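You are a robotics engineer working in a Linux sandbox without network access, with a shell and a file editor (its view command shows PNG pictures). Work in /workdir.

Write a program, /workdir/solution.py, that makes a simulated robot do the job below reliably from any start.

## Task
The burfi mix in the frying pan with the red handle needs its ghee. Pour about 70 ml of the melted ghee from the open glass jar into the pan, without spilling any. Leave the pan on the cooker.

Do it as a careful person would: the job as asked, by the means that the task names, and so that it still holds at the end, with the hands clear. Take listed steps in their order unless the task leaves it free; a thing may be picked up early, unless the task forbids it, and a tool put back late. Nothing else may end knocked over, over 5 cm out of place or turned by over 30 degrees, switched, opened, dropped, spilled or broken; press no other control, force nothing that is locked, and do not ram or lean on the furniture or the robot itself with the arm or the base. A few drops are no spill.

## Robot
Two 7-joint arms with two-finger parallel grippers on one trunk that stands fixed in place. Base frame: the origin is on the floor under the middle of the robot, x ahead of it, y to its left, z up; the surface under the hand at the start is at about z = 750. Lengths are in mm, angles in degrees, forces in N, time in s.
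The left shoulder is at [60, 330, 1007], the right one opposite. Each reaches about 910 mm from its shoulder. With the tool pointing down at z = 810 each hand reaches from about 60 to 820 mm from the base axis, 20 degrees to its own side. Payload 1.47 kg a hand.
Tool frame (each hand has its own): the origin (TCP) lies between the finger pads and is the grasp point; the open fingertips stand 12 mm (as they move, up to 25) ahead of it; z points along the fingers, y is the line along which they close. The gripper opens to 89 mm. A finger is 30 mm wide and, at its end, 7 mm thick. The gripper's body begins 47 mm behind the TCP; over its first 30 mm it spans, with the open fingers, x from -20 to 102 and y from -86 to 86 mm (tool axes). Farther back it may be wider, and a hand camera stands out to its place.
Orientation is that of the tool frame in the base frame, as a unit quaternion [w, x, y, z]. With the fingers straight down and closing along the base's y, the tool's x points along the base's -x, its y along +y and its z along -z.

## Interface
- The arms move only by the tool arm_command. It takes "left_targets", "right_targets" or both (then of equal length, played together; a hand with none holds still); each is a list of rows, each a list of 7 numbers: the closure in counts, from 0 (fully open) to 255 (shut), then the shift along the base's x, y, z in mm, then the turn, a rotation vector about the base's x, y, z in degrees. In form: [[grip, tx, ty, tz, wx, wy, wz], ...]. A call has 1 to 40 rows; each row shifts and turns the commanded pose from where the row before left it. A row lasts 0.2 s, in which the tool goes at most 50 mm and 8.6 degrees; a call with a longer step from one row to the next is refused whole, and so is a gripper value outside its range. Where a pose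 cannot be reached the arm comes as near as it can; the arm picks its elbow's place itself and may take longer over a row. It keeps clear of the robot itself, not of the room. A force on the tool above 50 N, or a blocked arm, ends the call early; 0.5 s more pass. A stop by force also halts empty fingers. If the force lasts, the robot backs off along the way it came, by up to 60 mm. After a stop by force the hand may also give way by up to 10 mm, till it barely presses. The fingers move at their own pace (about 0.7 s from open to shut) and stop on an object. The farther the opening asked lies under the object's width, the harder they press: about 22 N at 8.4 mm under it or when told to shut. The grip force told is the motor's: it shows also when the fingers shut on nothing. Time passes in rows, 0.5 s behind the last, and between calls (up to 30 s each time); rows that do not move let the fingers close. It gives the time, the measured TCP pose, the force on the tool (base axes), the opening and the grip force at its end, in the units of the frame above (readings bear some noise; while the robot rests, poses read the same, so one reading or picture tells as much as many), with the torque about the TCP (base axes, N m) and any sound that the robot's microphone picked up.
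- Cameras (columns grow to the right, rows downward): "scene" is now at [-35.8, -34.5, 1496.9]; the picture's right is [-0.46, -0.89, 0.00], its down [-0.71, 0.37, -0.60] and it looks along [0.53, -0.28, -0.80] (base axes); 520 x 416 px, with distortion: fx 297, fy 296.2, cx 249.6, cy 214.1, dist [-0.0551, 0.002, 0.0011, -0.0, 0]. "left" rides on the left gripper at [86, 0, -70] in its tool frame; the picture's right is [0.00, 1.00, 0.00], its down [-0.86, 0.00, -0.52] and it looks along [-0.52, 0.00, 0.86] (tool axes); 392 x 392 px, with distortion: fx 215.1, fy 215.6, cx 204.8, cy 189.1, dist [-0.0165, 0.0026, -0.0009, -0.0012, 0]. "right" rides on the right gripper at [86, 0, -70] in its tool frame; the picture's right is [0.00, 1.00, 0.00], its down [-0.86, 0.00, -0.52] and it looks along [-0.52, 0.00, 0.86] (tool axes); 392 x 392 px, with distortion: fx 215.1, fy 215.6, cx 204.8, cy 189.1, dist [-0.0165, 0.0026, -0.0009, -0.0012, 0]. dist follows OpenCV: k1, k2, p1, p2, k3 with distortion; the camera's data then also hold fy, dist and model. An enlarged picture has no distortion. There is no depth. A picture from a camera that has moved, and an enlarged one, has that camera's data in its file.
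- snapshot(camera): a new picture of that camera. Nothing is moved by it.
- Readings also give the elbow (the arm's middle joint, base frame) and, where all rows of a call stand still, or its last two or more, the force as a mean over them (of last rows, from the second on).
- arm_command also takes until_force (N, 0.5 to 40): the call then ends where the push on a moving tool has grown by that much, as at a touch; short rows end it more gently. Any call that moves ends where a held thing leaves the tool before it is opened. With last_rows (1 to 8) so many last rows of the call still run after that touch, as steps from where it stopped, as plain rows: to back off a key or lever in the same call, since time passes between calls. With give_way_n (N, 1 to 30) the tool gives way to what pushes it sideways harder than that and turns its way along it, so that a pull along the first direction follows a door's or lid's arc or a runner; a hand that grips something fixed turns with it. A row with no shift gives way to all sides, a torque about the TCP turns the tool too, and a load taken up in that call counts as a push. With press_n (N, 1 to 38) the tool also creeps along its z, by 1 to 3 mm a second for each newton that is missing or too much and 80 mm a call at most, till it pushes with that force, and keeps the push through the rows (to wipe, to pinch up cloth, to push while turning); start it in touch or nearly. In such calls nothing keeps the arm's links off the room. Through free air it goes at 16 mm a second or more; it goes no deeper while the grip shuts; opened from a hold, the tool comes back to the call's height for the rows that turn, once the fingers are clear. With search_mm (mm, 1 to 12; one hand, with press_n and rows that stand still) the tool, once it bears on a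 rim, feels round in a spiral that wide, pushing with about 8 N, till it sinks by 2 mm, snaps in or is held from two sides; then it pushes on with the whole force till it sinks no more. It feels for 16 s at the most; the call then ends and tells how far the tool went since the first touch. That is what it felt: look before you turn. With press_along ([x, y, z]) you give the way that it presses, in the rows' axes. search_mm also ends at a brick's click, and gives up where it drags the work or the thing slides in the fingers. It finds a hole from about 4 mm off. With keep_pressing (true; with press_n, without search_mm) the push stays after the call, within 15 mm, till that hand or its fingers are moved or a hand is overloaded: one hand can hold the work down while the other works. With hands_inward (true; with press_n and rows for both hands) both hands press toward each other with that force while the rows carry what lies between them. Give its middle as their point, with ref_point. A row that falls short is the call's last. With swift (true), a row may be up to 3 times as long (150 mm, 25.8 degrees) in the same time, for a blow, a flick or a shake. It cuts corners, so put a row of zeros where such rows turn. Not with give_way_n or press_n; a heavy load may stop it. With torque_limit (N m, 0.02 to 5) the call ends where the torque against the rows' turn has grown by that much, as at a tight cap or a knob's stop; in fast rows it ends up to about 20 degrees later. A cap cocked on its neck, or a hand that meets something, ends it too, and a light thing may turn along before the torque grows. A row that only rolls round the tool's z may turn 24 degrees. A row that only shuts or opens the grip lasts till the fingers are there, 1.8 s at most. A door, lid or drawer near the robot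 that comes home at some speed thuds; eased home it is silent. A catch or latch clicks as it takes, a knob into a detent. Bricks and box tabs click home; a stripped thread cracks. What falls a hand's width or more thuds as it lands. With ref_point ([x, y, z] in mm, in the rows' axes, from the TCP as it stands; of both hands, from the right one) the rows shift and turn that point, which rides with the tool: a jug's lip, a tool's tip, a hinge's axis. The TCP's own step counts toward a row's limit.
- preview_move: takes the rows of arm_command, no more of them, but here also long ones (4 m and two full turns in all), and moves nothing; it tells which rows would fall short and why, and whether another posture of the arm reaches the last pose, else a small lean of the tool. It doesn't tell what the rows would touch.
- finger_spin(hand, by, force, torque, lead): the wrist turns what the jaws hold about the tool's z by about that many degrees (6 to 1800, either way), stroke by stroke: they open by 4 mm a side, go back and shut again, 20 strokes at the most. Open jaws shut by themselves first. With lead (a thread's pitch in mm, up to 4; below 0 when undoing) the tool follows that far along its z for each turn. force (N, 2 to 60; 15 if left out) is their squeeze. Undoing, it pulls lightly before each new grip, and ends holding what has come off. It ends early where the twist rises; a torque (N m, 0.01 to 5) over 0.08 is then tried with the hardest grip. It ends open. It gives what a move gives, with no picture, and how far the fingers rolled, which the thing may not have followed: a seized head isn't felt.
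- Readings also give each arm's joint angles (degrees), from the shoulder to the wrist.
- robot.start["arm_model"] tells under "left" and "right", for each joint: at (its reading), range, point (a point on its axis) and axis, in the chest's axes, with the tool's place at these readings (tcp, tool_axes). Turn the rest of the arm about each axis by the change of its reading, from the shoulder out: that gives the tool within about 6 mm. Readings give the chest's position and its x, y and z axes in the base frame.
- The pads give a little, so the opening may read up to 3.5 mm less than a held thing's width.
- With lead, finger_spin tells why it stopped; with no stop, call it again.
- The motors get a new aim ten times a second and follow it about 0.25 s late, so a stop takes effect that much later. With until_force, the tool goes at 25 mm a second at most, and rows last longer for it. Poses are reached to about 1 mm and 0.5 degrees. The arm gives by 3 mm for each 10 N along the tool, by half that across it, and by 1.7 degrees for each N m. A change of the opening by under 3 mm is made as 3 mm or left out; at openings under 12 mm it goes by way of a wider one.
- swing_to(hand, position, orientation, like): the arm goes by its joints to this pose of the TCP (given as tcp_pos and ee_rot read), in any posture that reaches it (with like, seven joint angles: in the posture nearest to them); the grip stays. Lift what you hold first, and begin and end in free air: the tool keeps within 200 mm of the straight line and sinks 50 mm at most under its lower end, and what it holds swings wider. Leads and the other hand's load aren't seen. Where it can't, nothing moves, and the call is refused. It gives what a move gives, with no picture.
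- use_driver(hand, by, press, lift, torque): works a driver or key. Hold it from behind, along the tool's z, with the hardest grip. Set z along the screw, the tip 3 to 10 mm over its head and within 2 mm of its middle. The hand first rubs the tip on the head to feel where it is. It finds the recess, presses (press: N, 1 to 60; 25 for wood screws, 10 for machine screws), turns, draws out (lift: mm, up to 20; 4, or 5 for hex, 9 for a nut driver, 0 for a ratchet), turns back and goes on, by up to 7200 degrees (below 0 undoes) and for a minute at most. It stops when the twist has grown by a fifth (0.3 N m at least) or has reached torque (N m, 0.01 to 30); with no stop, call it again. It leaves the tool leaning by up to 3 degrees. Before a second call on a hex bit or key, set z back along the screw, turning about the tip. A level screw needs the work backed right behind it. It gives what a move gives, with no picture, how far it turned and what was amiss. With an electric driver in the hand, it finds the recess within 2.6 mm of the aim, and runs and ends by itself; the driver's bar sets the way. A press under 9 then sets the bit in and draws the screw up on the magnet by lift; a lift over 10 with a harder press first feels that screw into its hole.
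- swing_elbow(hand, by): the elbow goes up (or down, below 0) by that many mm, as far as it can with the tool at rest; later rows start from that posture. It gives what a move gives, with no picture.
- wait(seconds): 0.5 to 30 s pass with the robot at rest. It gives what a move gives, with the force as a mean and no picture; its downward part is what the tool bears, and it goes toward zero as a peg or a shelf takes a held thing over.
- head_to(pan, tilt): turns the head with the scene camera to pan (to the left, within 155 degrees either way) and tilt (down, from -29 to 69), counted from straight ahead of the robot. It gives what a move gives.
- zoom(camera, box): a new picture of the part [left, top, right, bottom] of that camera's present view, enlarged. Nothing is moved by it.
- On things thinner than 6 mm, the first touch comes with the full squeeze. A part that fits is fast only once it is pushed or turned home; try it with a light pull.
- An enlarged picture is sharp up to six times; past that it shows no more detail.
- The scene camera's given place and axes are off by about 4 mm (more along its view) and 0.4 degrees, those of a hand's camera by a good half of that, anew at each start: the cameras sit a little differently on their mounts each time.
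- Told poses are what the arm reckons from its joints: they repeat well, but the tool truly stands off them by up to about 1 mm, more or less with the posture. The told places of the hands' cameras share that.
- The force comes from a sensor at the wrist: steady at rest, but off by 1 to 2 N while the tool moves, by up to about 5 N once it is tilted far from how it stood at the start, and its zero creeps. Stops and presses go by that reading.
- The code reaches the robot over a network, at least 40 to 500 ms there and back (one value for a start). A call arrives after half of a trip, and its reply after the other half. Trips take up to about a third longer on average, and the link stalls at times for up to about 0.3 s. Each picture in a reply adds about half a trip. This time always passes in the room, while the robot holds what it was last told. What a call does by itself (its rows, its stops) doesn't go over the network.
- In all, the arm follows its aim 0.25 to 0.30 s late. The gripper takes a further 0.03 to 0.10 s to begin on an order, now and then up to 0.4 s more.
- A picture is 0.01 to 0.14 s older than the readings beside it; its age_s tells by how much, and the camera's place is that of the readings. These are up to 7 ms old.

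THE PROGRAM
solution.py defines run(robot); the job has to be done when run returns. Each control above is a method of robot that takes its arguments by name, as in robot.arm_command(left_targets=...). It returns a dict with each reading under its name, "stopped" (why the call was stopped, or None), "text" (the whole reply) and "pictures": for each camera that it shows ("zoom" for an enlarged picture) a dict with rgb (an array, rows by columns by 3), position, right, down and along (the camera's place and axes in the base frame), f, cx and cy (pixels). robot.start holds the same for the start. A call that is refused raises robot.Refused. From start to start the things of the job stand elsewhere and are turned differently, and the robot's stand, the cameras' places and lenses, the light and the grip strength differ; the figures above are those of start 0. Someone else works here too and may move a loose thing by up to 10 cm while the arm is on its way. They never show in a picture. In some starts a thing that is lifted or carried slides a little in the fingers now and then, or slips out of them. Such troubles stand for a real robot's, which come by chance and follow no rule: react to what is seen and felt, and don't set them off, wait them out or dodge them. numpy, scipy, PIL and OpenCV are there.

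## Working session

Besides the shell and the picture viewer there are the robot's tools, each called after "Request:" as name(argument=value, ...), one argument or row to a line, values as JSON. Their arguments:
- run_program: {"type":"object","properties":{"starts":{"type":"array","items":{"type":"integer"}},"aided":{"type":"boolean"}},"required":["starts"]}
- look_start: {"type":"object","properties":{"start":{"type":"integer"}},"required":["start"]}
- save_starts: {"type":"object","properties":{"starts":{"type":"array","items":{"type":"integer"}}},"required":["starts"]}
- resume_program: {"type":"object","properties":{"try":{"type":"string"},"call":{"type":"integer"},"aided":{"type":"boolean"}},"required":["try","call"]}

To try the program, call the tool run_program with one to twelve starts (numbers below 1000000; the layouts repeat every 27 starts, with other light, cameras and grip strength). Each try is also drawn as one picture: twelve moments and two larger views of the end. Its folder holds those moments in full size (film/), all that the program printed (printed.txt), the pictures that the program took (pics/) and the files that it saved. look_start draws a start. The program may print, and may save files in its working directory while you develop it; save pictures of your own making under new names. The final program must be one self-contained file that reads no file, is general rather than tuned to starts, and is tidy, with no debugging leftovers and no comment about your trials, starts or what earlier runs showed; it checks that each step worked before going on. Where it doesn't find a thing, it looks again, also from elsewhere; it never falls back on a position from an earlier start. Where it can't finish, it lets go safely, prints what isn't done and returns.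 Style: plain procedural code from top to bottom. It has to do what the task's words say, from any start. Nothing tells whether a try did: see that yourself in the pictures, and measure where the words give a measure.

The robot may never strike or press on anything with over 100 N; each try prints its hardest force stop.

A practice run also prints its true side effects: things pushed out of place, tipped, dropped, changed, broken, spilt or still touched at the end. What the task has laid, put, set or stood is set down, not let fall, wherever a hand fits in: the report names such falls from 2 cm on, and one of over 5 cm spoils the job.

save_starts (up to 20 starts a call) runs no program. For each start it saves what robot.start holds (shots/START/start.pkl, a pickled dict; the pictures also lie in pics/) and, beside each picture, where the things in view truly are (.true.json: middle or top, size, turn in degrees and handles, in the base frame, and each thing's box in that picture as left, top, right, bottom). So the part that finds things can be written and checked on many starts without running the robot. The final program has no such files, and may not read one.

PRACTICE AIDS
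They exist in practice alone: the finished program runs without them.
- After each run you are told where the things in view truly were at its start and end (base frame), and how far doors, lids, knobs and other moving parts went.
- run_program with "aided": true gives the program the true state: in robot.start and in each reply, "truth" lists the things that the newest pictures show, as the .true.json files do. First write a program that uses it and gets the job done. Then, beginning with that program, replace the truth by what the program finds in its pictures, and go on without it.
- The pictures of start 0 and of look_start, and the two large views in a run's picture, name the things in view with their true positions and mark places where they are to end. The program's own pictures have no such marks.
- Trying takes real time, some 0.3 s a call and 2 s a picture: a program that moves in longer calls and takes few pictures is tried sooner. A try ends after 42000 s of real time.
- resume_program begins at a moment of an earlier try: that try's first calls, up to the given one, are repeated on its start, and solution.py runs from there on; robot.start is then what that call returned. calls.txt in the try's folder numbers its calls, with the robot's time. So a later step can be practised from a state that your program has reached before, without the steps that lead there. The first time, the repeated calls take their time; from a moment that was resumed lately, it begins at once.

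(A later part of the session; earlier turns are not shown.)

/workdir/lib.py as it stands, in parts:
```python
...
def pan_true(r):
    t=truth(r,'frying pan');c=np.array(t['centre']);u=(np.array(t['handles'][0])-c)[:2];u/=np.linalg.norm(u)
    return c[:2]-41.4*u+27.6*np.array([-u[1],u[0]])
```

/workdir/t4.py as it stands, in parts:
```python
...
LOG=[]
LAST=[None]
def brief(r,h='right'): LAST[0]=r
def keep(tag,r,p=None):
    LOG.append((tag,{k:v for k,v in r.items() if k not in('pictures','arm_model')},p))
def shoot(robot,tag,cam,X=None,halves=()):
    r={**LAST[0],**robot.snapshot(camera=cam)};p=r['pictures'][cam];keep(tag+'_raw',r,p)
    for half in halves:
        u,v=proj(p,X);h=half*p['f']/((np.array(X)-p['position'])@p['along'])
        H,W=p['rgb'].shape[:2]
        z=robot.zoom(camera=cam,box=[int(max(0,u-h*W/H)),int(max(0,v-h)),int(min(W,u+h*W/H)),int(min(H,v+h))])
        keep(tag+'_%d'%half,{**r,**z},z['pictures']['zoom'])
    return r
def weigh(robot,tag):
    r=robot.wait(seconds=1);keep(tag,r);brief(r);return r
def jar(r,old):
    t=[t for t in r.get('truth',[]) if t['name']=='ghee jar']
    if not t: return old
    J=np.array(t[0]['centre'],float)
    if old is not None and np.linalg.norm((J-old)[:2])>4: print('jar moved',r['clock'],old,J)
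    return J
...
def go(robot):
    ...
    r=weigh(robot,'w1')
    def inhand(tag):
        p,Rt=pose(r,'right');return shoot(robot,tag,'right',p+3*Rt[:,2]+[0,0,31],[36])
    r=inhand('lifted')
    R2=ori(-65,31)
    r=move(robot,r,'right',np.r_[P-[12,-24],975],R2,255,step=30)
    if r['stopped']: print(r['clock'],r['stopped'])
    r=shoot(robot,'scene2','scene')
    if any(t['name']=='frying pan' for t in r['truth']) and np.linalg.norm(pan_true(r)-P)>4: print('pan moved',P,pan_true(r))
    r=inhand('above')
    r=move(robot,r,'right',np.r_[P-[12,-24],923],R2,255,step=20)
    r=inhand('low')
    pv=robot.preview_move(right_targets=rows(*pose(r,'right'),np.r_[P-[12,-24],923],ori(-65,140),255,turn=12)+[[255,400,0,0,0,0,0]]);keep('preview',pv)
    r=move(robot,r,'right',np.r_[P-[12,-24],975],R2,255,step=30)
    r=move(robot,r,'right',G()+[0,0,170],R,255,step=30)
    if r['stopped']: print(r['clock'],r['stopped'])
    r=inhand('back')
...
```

Request:
run_program(
  starts=[0,3,5,7,9,11,12,14,16,22,25,26],
  aided=true,
)

```text
start 0: the program crashed; ended at 11 s after 7 calls; force stops 0; side effects: none; picture: runs/009_start0/film.png
truly, at the start (base frame, mm): ghee jar middle [290.0, -57.0, 799.0], turned -170.0 degrees; frying pan middle [607.0, -217.0, 854.0], turned -3.0 degrees; heat key middle [365.0, -302.0, 811.0], slid to -0.0 (shut 0.0, open 0.0); power key middle [365.0, -325.0, 811.0], slid to -0.0 (shut 0.0, open 0.0); plus key middle [365.0, -98.0, 811.0], slid to -0.0 (shut 0.0, open 0.0); minus key middle [365.0, -75.0, 811.0], slid to -0.0 (shut 0.0, open 0.0); induction cooker middle [532.0, -200.0, 781.0], turned 90.0 degrees; ghee lump middle [512.0, -422.0, 763.0]; ghee jar lid middle [320.0, 160.0, 757.0], turned 90.0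 degrees; checked towel middle [355.0, -492.0, 754.0], its own corners [[412.0, -598.0, 751.0], [410.0, -374.0, 751.0], [291.0, -390.0, 763.0], [294.0, -609.0, 757.0]], 34% lying open; flowered plate middle [537.0, -441.0, 760.0], turned 90.0 degrees; polythene sheet middle [573.0, -417.0, 764.0], its own corners [[635.0, -459.0, 771.0], [563.0, -344.0, 776.0], [565.0, -357.0, 777.0], [618.0, -458.0, 797.0]], 44% lying open; wooden paddle middle [432.0, 263.0, 755.0], turned 90.0 degrees; mixer jar lid middle [328.0, 275.0, 769.0], turned 90.0 degrees
truly, at the end (base frame, mm): ghee jar middle [290.0, -57.0, 799.0], turned -170.0 degrees; frying pan middle [607.0, -217.0, 854.0], turned -3.0 degrees; minus key middle [365.0, -75.0, 811.0], slid to -0.0 (shut 0.0, open 0.0); plus key middle [365.0, -98.0, 811.0], slid to -0.0 (shut 0.0, open 0.0); ghee jar lid middle [320.0, 160.0, 757.0], turned 90.0 degrees; heat key middle [365.0, -302.0, 811.0], slid to -0.0 (shut 0.0, open 0.0); power key middle [365.0, -325.0, 811.0], slid to -0.0 (shut 0.0, open 0.0); mixer grinder middle [384.0, 463.0, 816.0], turned -30.0 degrees; mixer jar lid middle [328.0, 275.0, 769.0], turned 90.0 degrees; induction cooker middle [532.0, -200.0, 781.0], turned 90.0 degrees; wooden paddle middle [432.0, 263.0, 755.0], turned 90.0 degrees; speed knob middle [334.0, 377.0, 800.0], turned to 0.0 degrees (shut 0.0, open 120.0); white plate middle [599.0, 105.0, 760.0], turned 90.0 degrees
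truly, parts that move: heat key slides from 0 (shut) to 0 (open) mm: -0 at the start, -0 to -0 on the way, -0 at the end; power key slides from 0 (shut) to 0 (open) mm: -0 at the start, -0 to -0 on the way, -0 at the end; plus key slides from 0 (shut) to 0 (open) mm: -0 at the start, -0 to -0 on the way, -0 at the end; minus key slides from 0 (shut) to 0 (open) mm: -0 at the start, -0 to -0 on the way, -0 at the end; speed knob turns from 0 (shut) to 120 (open) degrees: 0 at the start, 0 to 0 on the way, 0 at the end
Traceback (most recent call last):
  File "solution.py", line 61, in run
    try: go(robot)
         ~~^^^^^^^
  File "solution.py", line 75, in go
    r=move(robot,r,'right',G()-70*R[:,2],R,0,step=30)
  File "solution.py", line 17, in move
    p0,R0=pose(r,h);rw=rows(p0,R0,p,R,g,step,turn)
          ~~~~^^^^^
  File "solution.py", line 9, in pose
    def pose(r,h): return np.array(r[h+'_tcp_pos']),Rot.from_quat(r[h+'_ee_rot'],scalar_first=True).as_matrix()
                                   ~^^^^^^^^^^^^^^
KeyError: 'right_tcp_pos'

start 3: the program crashed; ended at 12 s after 7 calls; force stops 0; side effects: none; picture: runs/009_start3/film.png
truly, at the start (base frame, mm): ghee jar middle [326.0, 23.0, 799.0], turned -57.0 degrees; frying pan middle [564.0, -191.0, 854.0], turned 3.0 degrees; minus key middle [365.0, -75.0, 811.0], slid to -0.0 (shut 0.0, open 0.0); plus key middle [365.0, -98.0, 811.0], slid to -0.0 (shut 0.0, open 0.0); heat key middle [365.0, -302.0, 811.0], slid to -0.0 (shut 0.0, open 0.0); power key middle [365.0, -325.0, 811.0], slid to -0.0 (shut 0.0, open 0.0); ghee jar lid middle [320.0, 160.0, 757.0], turned 90.0 degrees; induction cooker middle [532.0, -200.0, 781.0], turned 90.0 degrees; wooden paddle middle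 [432.0, 263.0, 755.0], turned 90.0 degrees; white plate middle [599.0, 105.0, 760.0], turned 90.0 degrees; mixer jar lid middle [328.0, 275.0, 769.0], turned 90.0 degrees; ghee lump middle [512.0, -422.0, 763.0]; burfi portion middle [517.0, 299.0, 771.0]; polythene sheet middle [573.0, -417.0, 764.0], its own corners [[635.0, -459.0, 771.0], [563.0, -344.0, 776.0], [565.0, -357.0, 777.0], [618.0, -458.0, 797.0]], 44% lying open; flowered plate middle [537.0, -441.0, 760.0], turned 90.0 degrees; speed knob middle [334.0, 377.0, 800.0], turned to 0.0 degrees (shut 0.0, open 120.0)
truly, at the end (base frame, mm): ghee jar middle [326.0, 23.0, 799.0], turned -57.0 degrees; frying pan middle [564.0, -191.0, 854.0], turned 3.0 degrees; minus key middle [365.0, -75.0, 811.0], slid to -0.0 (shut 0.0, open 0.0); ghee jar lid middle [320.0, 160.0, 757.0], turned 90.0 degrees; plus key middle [365.0, -98.0, 811.0], slid to -0.0 (shut 0.0, open 0.0); mixer jar lid middle [328.0, 275.0, 769.0], turned 90.0 degrees; wooden paddle middle [432.0, 263.0, 755.0], turned 90.0 degrees; speed knob middle [334.0, 377.0, 800.0], turned to 0.0 degrees (shut 0.0, open 120.0); mixer grinder middle [384.0, 463.0, 816.0], turned -30.0 degrees; white plate middle [599.0, 105.0, 760.0], turned 90.0 degrees; burfi portion middle [517.0, 299.0, 771.0]; heat key middle [365.0, -302.0, 811.0], slid to -0.0 (shut 0.0, open 0.0); induction cooker middle [532.0, -200.0, 781.0], turned 90.0 degrees; power key middle [365.0, -325.0, 811.0], slid to -0.0 (shut 0.0, open 0.0); wooden board middle [575.0, 325.0, 756.0], turned 93.0 degrees
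truly, parts that move: minus key slides from 0 (shut) to 0 (open) mm: -0 at the start, -0 to -0 on the way, -0 at the end; plus key slides from 0 (shut) to 0 (open) mm: -0 at the start, -0 to -0 on the way, -0 at the end; heat key slides from 0 (shut) to 0 (open) mm: -0 at the start, -0 to -0 on the way, -0 at the end; power key slides from 0 (shut) to 0 (open) mm: -0 at the start, -0 to -0 on the way, -0 at the end; speed knob turns from 0 (shut) to 120 (open) degrees: 0 at the start, 0 to 0 on the way, 0 at the end
Traceback (most recent call last):
  File "solution.py", line 61, in run
    try: go(robot)
         ~~^^^^^^^
  File "solution.py", line 75, in go
    r=move(robot,r,'right',G()-70*R[:,2],R,0,step=30)
  File "solution.py", line 17, in move
    p0,R0=pose(r,h);rw=rows(p0,R0,p,R,g,step,turn)
          ~~~~^^^^^
  File "solution.py", line 9, in pose
    def pose(r,h): return np.array(r[h+'_tcp_pos']),Rot.from_quat(r[h+'_ee_rot'],scalar_first=True).as_matrix()
                                   ~^^^^^^^^^^^^^^
KeyError: 'right_tcp_pos'

start 5: the program crashed; ended at 11 s after 7 calls; force stops 0; side effects: none; picture: runs/009_start5/film.png
truly, at the start (base frame, mm): ghee jar middle [340.0, 105.0, 799.0], turned 163.0 degrees; frying pan middle [482.0, -189.0, 854.0], turned -162.0 degrees; minus key middle [364.0, -25.0, 811.0], slid to -0.0 (shut 0.0, open 0.0); ghee jar lid middle [320.0, 210.0, 757.0], turned 90.0 degrees; plus key middle [364.0, -48.0, 811.0], slid to -0.0 (shut 0.0, open 0.0); heat key middle [364.0, -252.0, 811.0], slid to -0.0 (shut 0.0, open 0.0); power key middle [364.0, -275.0, 811.0], slid to -0.0 (shut 0.0, open 0.0); wooden paddle middle [432.0, 312.0, 755.0], turned 90.0 degrees; mixer jar lid middle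 [328.0, 325.0, 769.0], turned 90.0 degrees; speed knob middle [334.0, 427.0, 800.0], turned to 0.0 degrees (shut 0.0, open 120.0); burfi portion middle [518.0, 349.0, 771.0]; white plate middle [599.0, 155.0, 760.0], turned 90.0 degrees; induction cooker middle [532.0, -150.0, 781.0], turned 90.0 degrees
truly, at the end (base frame, mm): ghee jar middle [340.0, 105.0, 799.0], turned 163.0 degrees; frying pan middle [482.0, -189.0, 854.0], turned -162.0 degrees; ghee jar lid middle [320.0, 210.0, 757.0], turned 90.0 degrees; minus key middle [364.0, -25.0, 811.0], slid to -0.0 (shut 0.0, open 0.0); plus key middle [364.0, -48.0, 811.0], slid to -0.0 (shut 0.0, open 0.0); mixer jar lid middle [328.0, 325.0, 769.0], turned 90.0 degrees; wooden paddle middle [432.0, 312.0, 755.0], turned 90.0 degrees; speed knob middle [334.0, 427.0, 800.0], turned to 0.0 degrees (shut 0.0, open 120.0); mixer grinder middle [384.0, 513.0, 816.0], turned -30.0 degrees; burfi portion middle [518.0, 349.0, 771.0]; white plate middle [599.0, 155.0, 760.0], turned 90.0 degrees; induction cooker middle [532.0, -150.0, 781.0], turned 90.0 degrees; heat key middle [364.0, -252.0, 811.0], slid to -0.0 (shut 0.0, open 0.0); wooden board middle [575.0, 375.0, 756.0], turned 93.0 degrees; burfi portion middle [573.0, 407.0, 772.0]; power key middle [364.0, -275.0, 811.0], slid to -0.0 (shut 0.0, open 0.0)
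truly, parts that move: minus key slides from 0 (shut) to 0 (open) mm: -0 at the start, -0 to -0 on the way, -0 at the end; plus key slides from 0 (shut) to 0 (open) mm: -0 at the start, -0 to -0 on the way, -0 at the end; heat key slides from 0 (shut) to 0 (open) mm: -0 at the start, -0 to -0 on the way, -0 at the end; power key slides from 0 (shut) to 0 (open) mm: -0 at the start, -0 to -0 on the way, -0 at the end; speed knob turns from 0 (shut) to 120 (open) degrees: 0 at the start, 0 to 0 on the way, 0 at the end
Traceback (most recent call last):
  File "solution.py", line 61, in run
    try: go(robot)
         ~~^^^^^^^
  File "solution.py", line 75, in go
    r=move(robot,r,'right',G()-70*R[:,2],R,0,step=30)
  File "solution.py", line 17, in move
    p0,R0=pose(r,h);rw=rows(p0,R0,p,R,g,step,turn)
          ~~~~^^^^^
  File "solution.py", line 9, in pose
    def pose(r,h): return np.array(r[h+'_tcp_pos']),Rot.from_quat(r[h+'_ee_rot'],scalar_first=True).as_matrix()
                                   ~^^^^^^^^^^^^^^
KeyError: 'right_tcp_pos'

start 7: the program crashed; ended at 14 s after 7 calls; force stops 0; side effects: none; picture: runs/009_start7/film.png
truly, at the start (base frame, mm): ghee jar middle [257.0, 103.0, 799.0], turned 169.0 degrees; frying pan middle [521.0, -142.0, 854.0], turned 142.0 degrees; heat key middle [315.0, -252.0, 811.0], slid to -0.0 (shut 0.0, open 0.0); power key middle [315.0, -275.0, 811.0], slid to -0.0 (shut 0.0, open 0.0); minus key middle [315.0, -25.0, 811.0], slid to -0.0 (shut 0.0, open 0.0); plus key middle [315.0, -48.0, 811.0], slid to -0.0 (shut 0.0, open 0.0); induction cooker middle [482.0, -150.0, 781.0], turned 90.0 degrees; ghee jar lid middle [270.0, 210.0, 757.0], turned 90.0 degrees; wooden paddle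 middle [382.0, 313.0, 755.0], turned 90.0 degrees; white plate middle [549.0, 155.0, 760.0], turned 90.0 degrees; mixer jar lid middle [278.0, 325.0, 769.0], turned 90.0 degrees; burfi portion middle [467.0, 349.0, 771.0]
truly, at the end (base frame, mm): ghee jar middle [257.0, 103.0, 799.0], turned 169.0 degrees; frying pan middle [521.0, -142.0, 854.0], turned 142.0 degrees; ghee jar lid middle [270.0, 210.0, 757.0], turned 90.0 degrees; minus key middle [315.0, -25.0, 811.0], slid to -0.0 (shut 0.0, open 0.0); plus key middle [315.0, -48.0, 811.0], slid to -0.0 (shut 0.0, open 0.0); mixer jar lid middle [278.0, 325.0, 769.0], turned 90.0 degrees; wooden paddle middle [382.0, 313.0, 755.0], turned 90.0 degrees; mixer grinder middle [334.0, 513.0, 816.0], turned -30.0 degrees; speed knob middle [284.0, 427.0, 800.0], turned to 0.0 degrees (shut 0.0, open 120.0); burfi portion middle [467.0, 349.0, 771.0]; white plate middle [549.0, 155.0, 760.0], turned 90.0 degrees; heat key middle [315.0, -252.0, 811.0], slid to -0.0 (shut 0.0, open 0.0); induction cooker middle [482.0, -150.0, 781.0], turned 90.0 degrees; power key middle [315.0, -275.0, 811.0], slid to -0.0 (shut 0.0, open 0.0); burfi portion middle [523.0, 408.0, 772.0]; wooden board middle [525.0, 375.0, 756.0], turned 93.0 degrees
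truly, parts that move: heat key slides from 0 (shut) to 0 (open) mm: -0 at the start, -0 to -0 on the way, -0 at the end; power key slides from 0 (shut) to 0 (open) mm: -0 at the start, -0 to -0 on the way, -0 at the end; minus key slides from 0 (shut) to 0 (open) mm: -0 at the start, -0 to -0 on the way, -0 at the end; plus key slides from 0 (shut) to 0 (open) mm: -0 at the start, -0 to -0 on the way, -0 at the end; speed knob turns from 0 (shut) to 120 (open) degrees: 0 at the start, 0 to 0 on the way, 0 at the end
Traceback (most recent call last):
  File "solution.py", line 61, in run
    try: go(robot)
         ~~^^^^^^^
  File "solution.py", line 75, in go
    r=move(robot,r,'right',G()-70*R[:,2],R,0,step=30)
  File "solution.py", line 17, in move
    p0,R0=pose(r,h);rw=rows(p0,R0,p,R,g,step,turn)
          ~~~~^^^^^
  File "solution.py", line 9, in pose
    def pose(r,h): return np.array(r[h+'_tcp_pos']),Rot.from_quat(r[h+'_ee_rot'],scalar_first=True).as_matrix()
                                   ~^^^^^^^^^^^^^^
KeyError: 'right_tcp_pos'

start 9: the program crashed; ended at 12 s after 7 calls; force stops 0; side effects: none; picture: runs/009_start9/film.png
truly, at the start (base frame, mm): ghee jar middle [433.0, 68.0, 799.0], turned -137.0 degrees; frying pan middle [587.0, -215.0, 854.0], turned 117.0 degrees; heat key middle [365.0, -302.0, 811.0], slid to -0.0 (shut 0.0, open 0.0); power key middle [365.0, -325.0, 811.0], slid to -0.0 (shut 0.0, open 0.0); plus key middle [365.0, -98.0, 811.0], slid to -0.0 (shut 0.0, open 0.0); minus key middle [365.0, -75.0, 811.0], slid to -0.0 (shut 0.0, open 0.0); induction cooker middle [532.0, -200.0, 781.0], turned 90.0 degrees; ghee jar lid middle [320.0, 160.0, 757.0], turned 90.0 degrees
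truly, at the end (base frame, mm): ghee jar middle [433.0, 68.0, 799.0], turned -137.0 degrees; frying pan middle [587.0, -215.0, 854.0], turned 117.0 degrees; ghee jar lid middle [320.0, 160.0, 757.0], turned 90.0 degrees; minus key middle [365.0, -75.0, 811.0], slid to -0.0 (shut 0.0, open 0.0); wooden paddle middle [432.0, 262.0, 755.0], turned 90.0 degrees; plus key middle [365.0, -98.0, 811.0], slid to -0.0 (shut 0.0, open 0.0); mixer jar lid middle [328.0, 275.0, 769.0], turned 90.0 degrees; white plate middle [599.0, 105.0, 760.0], turned 90.0 degrees; burfi portion middle [518.0, 299.0, 771.0]; speed knob middle [334.0, 377.0, 800.0], turned to 0.0 degrees (shut 0.0, open 120.0); wooden board middle [575.0, 325.0, 756.0], turned 93.0 degrees; mixer grinder middle [384.0, 463.0, 816.0], turned -30.0 degrees; burfi portion middle [573.0, 357.0, 772.0]; burfi portion middle [628.0, 308.0, 771.0]; induction cooker middle [532.0, -200.0, 781.0], turned 90.0 degrees; burfi ball middle [733.0, 261.0, 769.0], turned 160.0 degrees
truly, parts that move: heat key slides from 0 (shut) to 0 (open) mm: -0 at the start, -0 to -0 on the way, -0 at the end; power key slides from 0 (shut) to 0 (open) mm: -0 at the start, -0 to -0 on the way, -0 at the end; plus key slides from 0 (shut) to 0 (open) mm: -0 at the start, -0 to -0 on the way, -0 at the end; minus key slides from 0 (shut) to 0 (open) mm: -0 at the start, -0 to -0 on the way, -0 at the end; speed knob turns from 0 (shut) to 120 (open) degrees: 0 at the start, 0 to 0 on the way, 0 at the end
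Traceback (most recent call last):
  File "solution.py", line 61, in run
    try: go(robot)
         ~~^^^^^^^
  File "solution.py", line 75, in go
    r=move(robot,r,'right',G()-70*R[:,2],R,0,step=30)
  File "solution.py", line 17, in move
    p0,R0=pose(r,h);rw=rows(p0,R0,p,R,g,step,turn)
          ~~~~^^^^^
  File "solution.py", line 9, in pose
    def pose(r,h): return np.array(r[h+'_tcp_pos']),Rot.from_quat(r[h+'_ee_rot'],scalar_first=True).as_matrix()
                                   ~^^^^^^^^^^^^^^
KeyError: 'right_tcp_pos'

start 11: the program crashed; ended at 13 s after 7 calls; force stops 0; side effects: none; picture: runs/009_start11/film.png
truly, at the start (base frame, mm): ghee jar middle [253.0, 164.0, 799.0], turned -25.0 degrees; frying pan middle [433.0, -76.0, 854.0], turned -9.0 degrees; heat key middle [314.0, -202.0, 811.0], slid to -0.0 (shut 0.0, open 0.0); power key middle [314.0, -225.0, 811.0], slid to -0.0 (shut 0.0, open 0.0); minus key middle [314.0, 25.0, 811.0], slid to -0.0 (shut 0.0, open 0.0); induction cooker middle [482.0, -100.0, 781.0], turned 90.0 degrees; ghee jar lid middle [270.0, 260.0, 757.0], turned 90.0 degrees; ghee lump middle [462.0, -322.0, 763.0]; polythene sheet middle [523.0, -317.0, 764.0], its own corners [[585.0, -359.0, 771.0], [513.0, -244.0, 776.0], [514.0, -257.0, 777.0], [568.0, -358.0, 797.0]], 44% lying open; flowered plate middle [487.0, -341.0, 760.0], turned 90.0 degrees; wooden paddle middle [382.0, 362.0, 755.0], turned 90.0 degrees
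truly, at the end (base frame, mm): ghee jar middle [253.0, 164.0, 799.0], turned -25.0 degrees; frying pan middle [433.0, -76.0, 854.0], turned -9.0 degrees; minus key middle [314.0, 25.0, 811.0], slid to -0.0 (shut 0.0, open 0.0); ghee jar lid middle [270.0, 260.0, 757.0], turned 90.0 degrees; plus key middle [314.0, 2.0, 811.0], slid to -0.0 (shut 0.0, open 0.0); mixer jar lid middle [278.0, 375.0, 769.0], turned 90.0 degrees; wooden paddle middle [382.0, 362.0, 755.0], turned 90.0 degrees; mixer grinder middle [334.0, 563.0, 816.0], turned -30.0 degrees; speed knob middle [284.0, 477.0, 800.0], turned to 0.0 degrees (shut 0.0, open 120.0); white plate middle [549.0, 205.0, 760.0], turned 90.0 degrees; burfi portion middle [468.0, 399.0, 771.0]; induction cooker middle [482.0, -100.0, 781.0], turned 90.0 degrees; burfi portion middle [523.0, 457.0, 772.0]; wooden board middle [525.0, 425.0, 756.0], turned 93.0 degrees
truly, parts that move: heat key slides from 0 (shut) to 0 (open) mm: -0 at the start, -0 to -0 on the way, -0 at the end; power key slides from 0 (shut) to 0 (open) mm: -0 at the start, -0 to -0 on the way, -0 at the end; minus key slides from 0 (shut) to 0 (open) mm: -0 at the start, -0 to -0 on the way, -0 at the end; speed knob turns from 0 (shut) to 120 (open) degrees: 0 at the start, 0 to 0 on the way, 0 at the end; plus key slides from 0 (shut) to 0 (open) mm: -0 at the start, -0 to -0 on the way, -0 at the end
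Traceback (most recent call last):
  File "solution.py", line 61, in run
    try: go(robot)
         ~~^^^^^^^
  File "solution.py", line 75, in go
    r=move(robot,r,'right',G()-70*R[:,2],R,0,step=30)
  File "solution.py", line 17, in move
    p0,R0=pose(r,h);rw=rows(p0,R0,p,R,g,step,turn)
          ~~~~^^^^^
  File "solution.py", line 9, in pose
    def pose(r,h): return np.array(r[h+'_tcp_pos']),Rot.from_quat(r[h+'_ee_rot'],scalar_first=True).as_matrix()
                                   ~^^^^^^^^^^^^^^
KeyError: 'right_tcp_pos'

start 12: the program crashed; ended at 11 s after 7 calls; force stops 0; side effects: none; picture: runs/009_start12/film.png
truly, at the start (base frame, mm): ghee jar middle [436.0, 84.0, 799.0], turned -94.0 degrees; frying pan middle [589.0, -163.0, 854.0], turned 43.0 degrees; power key middle [415.0, -275.0, 811.0], slid to -0.0 (shut 0.0, open 0.0); heat key middle [415.0, -252.0, 811.0], slid to -0.0 (shut 0.0, open 0.0); plus key middle [415.0, -48.0, 811.0], slid to -0.0 (shut 0.0, open 0.0); minus key middle [415.0, -25.0, 811.0], slid to -0.0 (shut 0.0, open 0.0); ghee jar lid middle [370.0, 210.0, 757.0], turned 90.0 degrees; checked towel middle [405.0, -442.0, 754.0], its own corners [[462.0, -548.0, 751.0], [460.0, -324.0, 751.0], [341.0, -340.0, 763.0], [344.0, -559.0, 757.0]], 34% lying open; induction cooker middle [582.0, -150.0, 781.0], turned 90.0 degrees; ghee lump middle [562.0, -372.0, 763.0]; flowered plate middle [587.0, -391.0, 760.0], turned 90.0 degrees; mixer jar lid middle [378.0, 325.0, 769.0], turned 90.0 degrees; polythene sheet middle [623.0, -367.0, 764.0], its own corners [[685.0, -409.0, 771.0], [613.0, -294.0, 776.0], [615.0, -307.0, 777.0], [668.0, -408.0, 797.0]], 44% lying open; wooden paddle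 middle [482.0, 313.0, 755.0], turned 90.0 degrees
truly, at the end (base frame, mm): ghee jar middle [436.0, 84.0, 799.0], turned -94.0 degrees; frying pan middle [589.0, -163.0, 854.0], turned 43.0 degrees; minus key middle [415.0, -25.0, 811.0], slid to -0.0 (shut 0.0, open 0.0); ghee jar lid middle [370.0, 210.0, 757.0], turned 90.0 degrees; plus key middle [415.0, -48.0, 811.0], slid to -0.0 (shut 0.0, open 0.0); wooden paddle middle [482.0, 313.0, 755.0], turned 90.0 degrees; mixer jar lid middle [378.0, 325.0, 769.0], turned 90.0 degrees; white plate middle [649.0, 155.0, 760.0], turned 90.0 degrees; speed knob middle [384.0, 427.0, 800.0], turned to 0.0 degrees (shut 0.0, open 120.0); burfi portion middle [567.0, 349.0, 771.0]; mixer grinder middle [434.0, 513.0, 816.0], turned -30.0 degrees; induction cooker middle [582.0, -150.0, 781.0], turned 90.0 degrees; wooden board middle [625.0, 375.0, 756.0], turned 93.0 degrees; heat key middle [415.0, -252.0, 811.0], slid to -0.0 (shut 0.0, open 0.0); burfi portion middle [623.0, 408.0, 772.0]; burfi portion middle [678.0, 359.0, 771.0]
truly, parts that move: power key slides from 0 (shut) to 0 (open) mm: -0 at the start, -0 to -0 on the way, -0 at the end; heat key slides from 0 (shut) to 0 (open) mm: -0 at the start, -0 to -0 on the way, -0 at the end; plus key slides from 0 (shut) to 0 (open) mm: -0 at the start, -0 to -0 on the way, -0 at the end; minus key slides from 0 (shut) to 0 (open) mm: -0 at the start, -0 to -0 on the way, -0 at the end; speed knob turns from 0 (shut) to 120 (open) degrees: 0 at the start, 0 to 0 on the way, 0 at the end
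Traceback (most recent call last):
  File "solution.py", line 61, in run
    try: go(robot)
         ~~^^^^^^^
  File "solution.py", line 75, in go
    r=move(robot,r,'right',G()-70*R[:,2],R,0,step=30)
  File "solution.py", line 17, in move
    p0,R0=pose(r,h);rw=rows(p0,R0,p,R,g,step,turn)
          ~~~~^^^^^
  File "solution.py", line 9, in pose
    def pose(r,h): return np.array(r[h+'_tcp_pos']),Rot.from_quat(r[h+'_ee_rot'],scalar_first=True).as_matrix()
                                   ~^^^^^^^^^^^^^^
KeyError: 'right_tcp_pos'

start 14: the program crashed; ended at 14 s after 7 calls; force stops 0; side effects: none; picture: runs/009_start14/film.png
truly, at the start (base frame, mm): ghee jar middle [360.0, 164.0, 799.0], turned 108.0 degrees; frying pan middle [552.0, -131.0, 854.0], turned 114.0 degrees; heat key middle [315.0, -252.0, 811.0], slid to -0.0 (shut 0.0, open 0.0); plus key middle [315.0, -48.0, 811.0], slid to -0.0 (shut 0.0, open 0.0); power key middle [315.0, -275.0, 811.0], slid to -0.0 (shut 0.0, open 0.0); minus key middle [315.0, -25.0, 811.0], slid to -0.0 (shut 0.0, open 0.0); wooden paddle middle [382.0, 313.0, 755.0], turned 90.0 degrees; induction cooker middle [482.0, -150.0, 781.0], turned 90.0 degrees; burfi portion middle [467.0, 349.0, 771.0]; ghee jar lid middle [270.0, 210.0, 757.0], turned 90.0 degrees; white plate middle [549.0, 155.0, 760.0], turned 90.0 degrees; mixer jar lid middle [278.0, 325.0, 769.0], turned 90.0 degrees; speed knob middle [284.0, 427.0, 800.0], turned to 0.0 degrees (shut 0.0, open 120.0); burfi portion middle [578.0, 359.0, 771.0]; wooden board middle [525.0, 375.0, 756.0], turned 93.0 degrees; burfi portion middle [523.0, 408.0, 772.0]
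truly, at the end (base frame, mm): ghee jar middle [360.0, 164.0, 799.0], turned 108.0 degrees; frying pan middle [552.0, -131.0, 854.0], turned 114.0 degrees; ghee jar lid middle [270.0, 210.0, 757.0], turned 90.0 degrees; wooden paddle middle [382.0, 313.0, 755.0], turned 90.0 degrees; minus key middle [315.0, -25.0, 811.0], slid to -0.0 (shut 0.0, open 0.0); mixer jar lid middle [278.0, 325.0, 769.0], turned 90.0 degrees; plus key middle [315.0, -48.0, 811.0], slid to -0.0 (shut 0.0, open 0.0); burfi portion middle [467.0, 349.0, 771.0]; speed knob middle [284.0, 427.0, 800.0], turned to 0.0 degrees (shut 0.0, open 120.0); white plate middle [549.0, 155.0, 760.0], turned 90.0 degrees; mixer grinder middle [334.0, 513.0, 816.0], turned -30.0 degrees; wooden board middle [525.0, 375.0, 756.0], turned 93.0 degrees; burfi portion middle [523.0, 408.0, 772.0]; burfi portion middle [578.0, 359.0, 771.0]; induction cooker middle [482.0, -150.0, 781.0], turned 90.0 degrees; burfi ball middle [683.0, 311.0, 769.0], turned 160.0 degrees
truly, parts that move: heat key slides from 0 (shut) to 0 (open) mm: -0 at the start, -0 to -0 on the way, -0 at the end; plus key slides from 0 (shut) to 0 (open) mm: -0 at the start, -0 to -0 on the way, -0 at the end; power key slides from 0 (shut) to 0 (open) mm: -0 at the start, -0 to -0 on the way, -0 at the end; minus key slides from 0 (shut) to 0 (open) mm: -0 at the start, -0 to -0 on the way, -0 at the end; speed knob turns from 0 (shut) to 120 (open) degrees: 0 at the start, 0 to 0 on the way, 0 at the end
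Traceback (most recent call last):
  File "solution.py", line 61, in run
    try: go(robot)
         ~~^^^^^^^
  File "solution.py", line 75, in go
    r=move(robot,r,'right',G()-70*R[:,2],R,0,step=30)
  File "solution.py", line 17, in move
    p0,R0=pose(r,h);rw=rows(p0,R0,p,R,g,step,turn)
          ~~~~^^^^^
  File "solution.py", line 9, in pose
    def pose(r,h): return np.array(r[h+'_tcp_pos']),Rot.from_quat(r[h+'_ee_rot'],scalar_first=True).as_matrix()
                                   ~^^^^^^^^^^^^^^
KeyError: 'right_tcp_pos'

start 16: the program crashed; ended at 12 s after 7 calls; force stops 0; side effects: none; picture: runs/009_start16/film.png
truly, at the start (base frame, mm): ghee jar middle [238.0, -51.0, 799.0], turned 157.0 degrees; frying pan middle [532.0, -134.0, 854.0], turned -145.0 degrees; power key middle [315.0, -275.0, 811.0], slid to -0.0 (shut 0.0, open 0.0); heat key middle [315.0, -252.0, 811.0], slid to -0.0 (shut 0.0, open 0.0); minus key middle [315.0, -25.0, 811.0], slid to -0.0 (shut 0.0, open 0.0); plus key middle [315.0, -48.0, 811.0], slid to -0.0 (shut 0.0, open 0.0); induction cooker middle [482.0, -150.0, 781.0], turned 90.0 degrees; ghee lump middle [462.0, -372.0, 763.0]; flowered plate middle [487.0, -391.0, 760.0], turned 90.0 degrees; polythene sheet middle [523.0, -367.0, 764.0], its own corners [[585.0, -409.0, 771.0], [513.0, -294.0, 776.0], [515.0, -307.0, 777.0], [568.0, -408.0, 797.0]], 44% lying open; checked towel middle [305.0, -442.0, 754.0], its own corners [[362.0, -548.0, 751.0], [360.0, -324.0, 751.0], [241.0, -340.0, 763.0], [244.0, -559.0, 757.0]], 34% lying open
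truly, at the end (base frame, mm): ghee jar middle [238.0, -51.0, 799.0], turned 157.0 degrees; frying pan middle [532.0, -134.0, 854.0], turned -145.0 degrees; minus key middle [315.0, -25.0, 811.0], slid to -0.0 (shut 0.0, open 0.0); plus key middle [315.0, -48.0, 811.0], slid to -0.0 (shut 0.0, open 0.0); ghee jar lid middle [270.0, 210.0, 757.0], turned 90.0 degrees; heat key middle [315.0, -252.0, 811.0], slid to -0.0 (shut 0.0, open 0.0); power key middle [315.0, -275.0, 811.0], slid to -0.0 (shut 0.0, open 0.0); mixer grinder middle [334.0, 513.0, 816.0], turned -30.0 degrees; induction cooker middle [482.0, -150.0, 781.0], turned 90.0 degrees; speed knob middle [284.0, 427.0, 800.0], turned to 0.0 degrees (shut 0.0, open 120.0); mixer jar lid middle [278.0, 325.0, 769.0], turned 90.0 degrees; wooden paddle middle [382.0, 313.0, 755.0], turned 90.0 degrees; white plate middle [549.0, 155.0, 760.0], turned 90.0 degrees; burfi portion middle [467.0, 349.0, 771.0]; burfi portion middle [523.0, 408.0, 772.0]
truly, parts that move: power key slides from 0 (shut) to 0 (open) mm: -0 at the start, -0 to -0 on the way, -0 at the end; heat key slides from 0 (shut) to 0 (open) mm: -0 at the start, -0 to -0 on the way, -0 at the end; minus key slides from 0 (shut) to 0 (open) mm: -0 at the start, -0 to -0 on the way, -0 at the end; plus key slides from 0 (shut) to 0 (open) mm: -0 at the start, -0 to -0 on the way, -0 at the end; speed knob turns from 0 (shut) to 120 (open) degrees: 0 at the start, 0 to 0 on the way, 0 at the end
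Traceback (most recent call last):
  File "solution.py", line 61, in run
    try: go(robot)
         ~~^^^^^^^
  File "solution.py", line 75, in go
    r=move(robot,r,'right',G()-70*R[:,2],R,0,step=30)
  File "solution.py", line 17, in move
    p0,R0=pose(r,h);rw=rows(p0,R0,p,R,g,step,turn)
          ~~~~^^^^^
  File "solution.py", line 9, in pose
    def pose(r,h): return np.array(r[h+'_tcp_pos']),Rot.from_quat(r[h+'_ee_rot'],scalar_first=True).as_matrix()
                                   ~^^^^^^^^^^^^^^
KeyError: 'right_tcp_pos'

start 22: the program crashed; ended at 13 s after 7 calls; force stops 0; side effects: none; picture: runs/009_start22/film.png
truly, at the start (base frame, mm): ghee jar middle [326.0, 105.0, 799.0], turned 81.0 degrees; frying pan middle [471.0, -117.0, 854.0], turned 173.0 degrees; heat key middle [365.0, -252.0, 811.0], slid to -0.0 (shut 0.0, open 0.0); power key middle [365.0, -275.0, 811.0], slid to -0.0 (shut 0.0, open 0.0); minus key middle [365.0, -25.0, 811.0], slid to -0.0 (shut 0.0, open 0.0); plus key middle [365.0, -48.0, 811.0], slid to -0.0 (shut 0.0, open 0.0); induction cooker middle [532.0, -150.0, 781.0], turned 90.0 degrees; ghee jar lid middle [320.0, 210.0, 757.0], turned 90.0 degrees; ghee lump middle [512.0, -372.0, 763.0]; wooden paddle middle [432.0, 313.0, 755.0], turned 90.0 degrees; mixer jar lid middle [328.0, 325.0, 769.0], turned 90.0 degrees; polythene sheet middle [573.0, -367.0, 764.0], its own corners [[635.0, -409.0, 771.0], [563.0, -294.0, 776.0], [565.0, -307.0, 777.0], [618.0, -408.0, 797.0]], 44% lying open; flowered plate middle [537.0, -391.0, 760.0], turned 90.0 degrees; white plate middle [599.0, 155.0, 760.0], turned 90.0 degrees; checked towel middle [355.0, -442.0, 754.0], its own corners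 [[412.0, -548.0, 751.0], [410.0, -324.0, 751.0], [291.0, -340.0, 763.0], [294.0, -559.0, 757.0]], 34% lying open; burfi portion middle [517.0, 349.0, 771.0]
truly, at the end (base frame, mm): ghee jar middle [326.0, 105.0, 799.0], turned 81.0 degrees; frying pan middle [471.0, -117.0, 854.0], turned 173.0 degrees; ghee jar lid middle [320.0, 210.0, 757.0], turned 90.0 degrees; minus key middle [365.0, -25.0, 811.0], slid to -0.0 (shut 0.0, open 0.0); plus key middle [365.0, -48.0, 811.0], slid to -0.0 (shut 0.0, open 0.0); mixer jar lid middle [328.0, 325.0, 769.0], turned 90.0 degrees; wooden paddle middle [432.0, 313.0, 755.0], turned 90.0 degrees; speed knob middle [334.0, 427.0, 800.0], turned to 0.0 degrees (shut 0.0, open 120.0); mixer grinder middle [384.0, 513.0, 816.0], turned -30.0 degrees; burfi portion middle [517.0, 349.0, 771.0]; white plate middle [599.0, 155.0, 760.0], turned 90.0 degrees; induction cooker middle [532.0, -150.0, 781.0], turned 90.0 degrees; heat key middle [365.0, -252.0, 811.0], slid to -0.0 (shut 0.0, open 0.0); wooden board middle [575.0, 375.0, 756.0], turned 93.0 degrees; power key middle [365.0, -275.0, 811.0], slid to -0.0 (shut 0.0, open 0.0); burfi portion middle [573.0, 408.0, 772.0]
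truly, parts that move: heat key slides from 0 (shut) to 0 (open) mm: -0 at the start, -0 to -0 on the way, -0 at the end; power key slides from 0 (shut) to 0 (open) mm: -0 at the start, -0 to -0 on the way, -0 at the end; minus key slides from 0 (shut) to 0 (open) mm: -0 at the start, -0 to -0 on the way, -0 at the end; plus key slides from 0 (shut) to 0 (open) mm: -0 at the start, -0 to -0 on the way, -0 at the end; speed knob turns from 0 (shut) to 120 (open) degrees: 0 at the start, 0 to 0 on the way, 0 at the end
Traceback (most recent call last):
  File "solution.py", line 61, in run
    try: go(robot)
         ~~^^^^^^^
  File "solution.py", line 75, in go
    r=move(robot,r,'right',G()-70*R[:,2],R,0,step=30)
  File "solution.py", line 17, in move
    p0,R0=pose(r,h);rw=rows(p0,R0,p,R,g,step,turn)
          ~~~~^^^^^
  File "solution.py", line 9, in pose
    def pose(r,h): return np.array(r[h+'_tcp_pos']),Rot.from_quat(r[h+'_ee_rot'],scalar_first=True).as_matrix()
                                   ~^^^^^^^^^^^^^^
KeyError: 'right_tcp_pos'

start 25: the program crashed; ended at 11 s after 7 calls; force stops 0; side effects: none; picture: runs/009_start25/film.png
truly, at the start (base frame, mm): ghee jar middle [338.0, 76.0, 799.0], turned -122.0 degrees; frying pan middle [639.0, -155.0, 854.0], turned 163.0 degrees; minus key middle [415.0, -25.0, 811.0], slid to -0.0 (shut 0.0, open 0.0); heat key middle [415.0, -252.0, 811.0], slid to -0.0 (shut 0.0, open 0.0); power key middle [415.0, -275.0, 811.0], slid to -0.0 (shut 0.0, open 0.0); plus key middle [415.0, -48.0, 811.0], slid to -0.0 (shut 0.0, open 0.0); ghee jar lid middle [370.0, 210.0, 757.0], turned 90.0 degrees; mixer jar lid middle [378.0, 325.0, 769.0], turned 90.0 degrees; wooden paddle middle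 [482.0, 312.0, 755.0], turned 90.0 degrees
truly, at the end (base frame, mm): ghee jar middle [338.0, 76.0, 799.0], turned -122.0 degrees; frying pan middle [639.0, -155.0, 854.0], turned 163.0 degrees; ghee jar lid middle [370.0, 210.0, 757.0], turned 90.0 degrees; minus key middle [415.0, -25.0, 811.0], slid to -0.0 (shut 0.0, open 0.0); plus key middle [415.0, -48.0, 811.0], slid to -0.0 (shut 0.0, open 0.0); mixer jar lid middle [378.0, 325.0, 769.0], turned 90.0 degrees; wooden paddle middle [482.0, 312.0, 755.0], turned 90.0 degrees; speed knob middle [384.0, 427.0, 800.0], turned to 0.0 degrees (shut 0.0, open 120.0); mixer grinder middle [434.0, 513.0, 816.0], turned -30.0 degrees; burfi portion middle [568.0, 349.0, 771.0]; heat key middle [415.0, -252.0, 811.0], slid to -0.0 (shut 0.0, open 0.0); white plate middle [649.0, 155.0, 760.0], turned 90.0 degrees; induction cooker middle [582.0, -150.0, 781.0], turned 90.0 degrees; power key middle [415.0, -275.0, 811.0], slid to -0.0 (shut 0.0, open 0.0)
truly, parts that move: minus key slides from 0 (shut) to 0 (open) mm: -0 at the start, -0 to -0 on the way, -0 at the end; heat key slides from 0 (shut) to 0 (open) mm: -0 at the start, -0 to -0 on the way, -0 at the end; power key slides from 0 (shut) to 0 (open) mm: -0 at the start, -0 to -0 on the way, -0 at the end; plus key slides from 0 (shut) to 0 (open) mm: -0 at the start, -0 to -0 on the way, -0 at the end; speed knob turns from 0 (shut) to 120 (open) degrees: 0 at the start, 0 to 0 on the way, 0 at the end
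Traceback (most recent call last):
  File "solution.py", line 61, in run
    try: go(robot)
         ~~^^^^^^^
  File "solution.py", line 75, in go
    r=move(robot,r,'right',G()-70*R[:,2],R,0,step=30)
  File "solution.py", line 17, in move
    p0,R0=pose(r,h);rw=rows(p0,R0,p,R,g,step,turn)
          ~~~~^^^^^
  File "solution.py", line 9, in pose
    def pose(r,h): return np.array(r[h+'_tcp_pos']),Rot.from_quat(r[h+'_ee_rot'],scalar_first=True).as_matrix()
                                   ~^^^^^^^^^^^^^^
KeyError: 'right_tcp_pos'

start 26: the program crashed; ended at 12 s after 7 calls; force stops 0; side effects: none; picture: runs/009_start26/film.png
truly, at the start (base frame, mm): ghee jar middle [419.0, 68.0, 799.0], turned -7.0 degrees; frying pan middle [526.0, -203.0, 854.0], turned -64.0 degrees; heat key middle [415.0, -302.0, 811.0], slid to -0.0 (shut 0.0, open 0.0); power key middle [415.0, -325.0, 811.0], slid to -0.0 (shut 0.0, open 0.0); plus key middle [415.0, -98.0, 811.0], slid to -0.0 (shut 0.0, open 0.0); minus key middle [415.0, -75.0, 811.0], slid to -0.0 (shut 0.0, open 0.0); ghee jar lid middle [370.0, 160.0, 757.0], turned 90.0 degrees; mixer jar lid middle [378.0, 275.0, 769.0], turned 90.0 degrees; speed knob middle [384.0, 377.0, 800.0], turned to 0.0 degrees (shut 0.0, open 120.0); wooden paddle middle [482.0, 263.0, 755.0], turned 90.0 degrees; induction cooker middle [582.0, -200.0, 781.0], turned 90.0 degrees
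truly, at the end (base frame, mm): ghee jar middle [419.0, 68.0, 799.0], turned -7.0 degrees; frying pan middle [526.0, -203.0, 854.0], turned -64.0 degrees; ghee jar lid middle [370.0, 160.0, 757.0], turned 90.0 degrees; minus key middle [415.0, -75.0, 811.0], slid to -0.0 (shut 0.0, open 0.0); plus key middle [415.0, -98.0, 811.0], slid to -0.0 (shut 0.0, open 0.0); mixer jar lid middle [378.0, 275.0, 769.0], turned 90.0 degrees; wooden paddle middle [482.0, 263.0, 755.0], turned 90.0 degrees; speed knob middle [384.0, 377.0, 800.0], turned to 0.0 degrees (shut 0.0, open 120.0); burfi portion middle [567.0, 299.0, 771.0]; white plate middle [649.0, 105.0, 760.0], turned 90.0 degrees; mixer grinder middle [434.0, 463.0, 816.0], turned -30.0 degrees; wooden board middle [625.0, 325.0, 756.0], turned 93.0 degrees; burfi portion middle [623.0, 358.0, 772.0]; induction cooker middle [582.0, -200.0, 781.0], turned 90.0 degrees; burfi portion middle [678.0, 309.0, 771.0]
truly, parts that move: heat key slides from 0 (shut) to 0 (open) mm: -0 at the start, -0 to -0 on the way, -0 at the end; power key slides from 0 (shut) to 0 (open) mm: -0 at the start, -0 to -0 on the way, -0 at the end; plus key slides from 0 (shut) to 0 (open) mm: -0 at the start, -0 to -0 on the way, -0 at the end; minus key slides from 0 (shut) to 0 (open) mm: -0 at the start, -0 to -0 on the way, -0 at the end; speed knob turns from 0 (shut) to 120 (open) degrees: 0 at the start, 0 to 0 on the way, 0 at the end
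Traceback (most recent call last):
  File "solution.py", line 61, in run
    try: go(robot)
         ~~^^^^^^^
  File "solution.py", line 75, in go
    r=move(robot,r,'right',G()-70*R[:,2],R,0,step=30)
  File "solution.py", line 17, in move
    p0,R0=pose(r,h);rw=rows(p0,R0,p,R,g,step,turn)
          ~~~~^^^^^
  File "solution.py", line 9, in pose
    def pose(r,h): return np.array(r[h+'_tcp_pos']),Rot.from_quat(r[h+'_ee_rot'],scalar_first=True).as_matrix()
                                   ~^^^^^^^^^^^^^^
KeyError: 'right_tcp_pos'
```

```bash
cd /workdir && python3 - <<'EOF'
import pickle,glob
f=glob.glob('runs/009_start0/**/log.pkl',recursive=True);print(f)
L=pickle.load(open(f[0],'rb'))
for t,s,p in L: print(t,[k for k in s][:8] if t!='start' else '',None if p is None else list(p))
s=open('t4.py').read()
s=s.replace("""def shoot(robot,tag,cam,X=None,halves=()):
    r=robot.snapshot(camera=cam);p""","""def shoot(robot,tag,cam,X=None,halves=()):
    r={**LAST[0],**robot.snapshot(camera=cam)};p""")
s=s.replace("def brief(r,h='right'): pass","LAST=[None]\ndef brief(r,h='right'): LAST[0]=r")
s=s.replace("keep(tag+'_%d'%half,z,","keep(tag+'_%d'%half,{**r,**z},")
s=s.replace("r=robot.wait(seconds=1);keep(tag,r);return r","r=robot.wait(seconds=1);keep(tag,r);brief(r);return r")
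s=s.replace("t=[t for t in r['truth'] if","t=[t for t in r.get('truth',[]) if")
s=s.replace("    if np.linalg.norm(pan_true(r)-P)>4:","    if any(t['name']=='frying pan' for t in r['truth']) and np.linalg.norm(pan_true(r)-P)>4:")
open('t4.py','w').write(s)
EOF
cat lib.py t4.py > solution.py
```

```text
['runs/009_start0/log.pkl']
start  None
scene_raw ['stopped', 'text', 'taken', 'truth'] ['position', 'right', 'down', 'along', 'f', 'cx', 'cy', 'fy', 'dist', 'model', 'age_s', 'rgb']
scene_185 ['stopped', 'text', '2.47 times; it has an f, cx and cy of its own', 'truth'] ['position', 'right', 'down', 'along', 'f', 'cx', 'cy', 'age_s', 'rgb']
hover_raw ['stopped', 'text', 'taken', 'truth'] ['position', 'right', 'down', 'along', 'f', 'cx', 'cy', 'fy', 'dist', 'model', 'age_s', 'rgb']
hover_55 ['stopped', 'text', '3.59 times; it has an f, cx and cy of its own', 'truth'] ['position', 'right', 'down', 'along', 'f', 'cx', 'cy', 'age_s', 'rgb']
```

Request:
run_program(
  starts=[0],
  aided=true,
)

```text
start 0: the program ran to its end; ended at 40 s after 37 calls; force stops 0; side effects: none; picture: runs/010_start0/film.png
truly, at the start (base frame, mm): ghee jar middle [290.0, -57.0, 799.0], turned -170.0 degrees; frying pan middle [607.0, -217.0, 854.0], turned -3.0 degrees; heat key middle [365.0, -302.0, 811.0], slid to -0.0 (shut 0.0, open 0.0); power key middle [365.0, -325.0, 811.0], slid to -0.0 (shut 0.0, open 0.0); plus key middle [365.0, -98.0, 811.0], slid to -0.0 (shut 0.0, open 0.0); minus key middle [365.0, -75.0, 811.0], slid to -0.0 (shut 0.0, open 0.0); induction cooker middle [532.0, -200.0, 781.0], turned 90.0 degrees; ghee lump middle [512.0, -422.0, 763.0]; ghee jar lid middle [320.0, 160.0, 757.0], turned 90.0 degrees; checked towel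 middle [355.0, -492.0, 754.0], its own corners [[412.0, -598.0, 751.0], [410.0, -374.0, 751.0], [291.0, -390.0, 763.0], [294.0, -609.0, 757.0]], 34% lying open; flowered plate middle [537.0, -441.0, 760.0], turned 90.0 degrees; polythene sheet middle [573.0, -417.0, 764.0], its own corners [[635.0, -459.0, 771.0], [563.0, -344.0, 776.0], [565.0, -357.0, 777.0], [618.0, -458.0, 797.0]], 44% lying open; wooden paddle middle [432.0, 263.0, 755.0], turned 90.0 degrees; mixer jar lid middle [328.0, 275.0, 769.0], turned 90.0 degrees
truly, at the end (base frame, mm): ghee jar middle [290.0, -57.0, 799.0], turned -171.0 degrees; frying pan middle [607.0, -217.0, 854.0], turned -3.0 degrees; minus key middle [365.0, -75.0, 811.0], slid to -0.0 (shut 0.0, open 0.0); plus key middle [365.0, -98.0, 811.0], slid to -0.0 (shut 0.0, open 0.0); ghee jar lid middle [320.0, 160.0, 757.0], turned 90.0 degrees; heat key middle [365.0, -302.0, 811.0], slid to -0.0 (shut 0.0, open 0.0); mixer jar lid middle [328.0, 275.0, 769.0], turned 90.0 degrees; power key middle [365.0, -325.0, 811.0], slid to -0.0 (shut 0.0, open 0.0); wooden paddle middle [432.0, 263.0, 755.0], turned 90.0 degrees; induction cooker middle [532.0, -200.0, 781.0], turned 90.0 degrees; mixer grinder middle [384.0, 463.0, 816.0], turned -30.0 degrees; speed knob middle [334.0, 377.0, 800.0], turned to 0.0 degrees (shut 0.0, open 120.0); white plate middle [599.0, 105.0, 760.0], turned 90.0 degrees; burfi portion middle [517.0, 299.0, 771.0]
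truly, parts that move: heat key slides from 0 (shut) to 0 (open) mm: -0 at the start, -0 to -0 on the way, -0 at the end; power key slides from 0 (shut) to 0 (open) mm: -0 at the start, -0 to -0 on the way, -0 at the end; plus key slides from 0 (shut) to 0 (open) mm: -0 at the start, -0 to -0 on the way, -0 at the end; minus key slides from 0 (shut) to 0 (open) mm: -0 at the start, -0 to -0 on the way, -0 at the end; speed knob turns from 0 (shut) to 120 (open) degrees: 0 at the start, 0 to 0 on the way, 0 at the end
W 2.79 2.50 39.6
```

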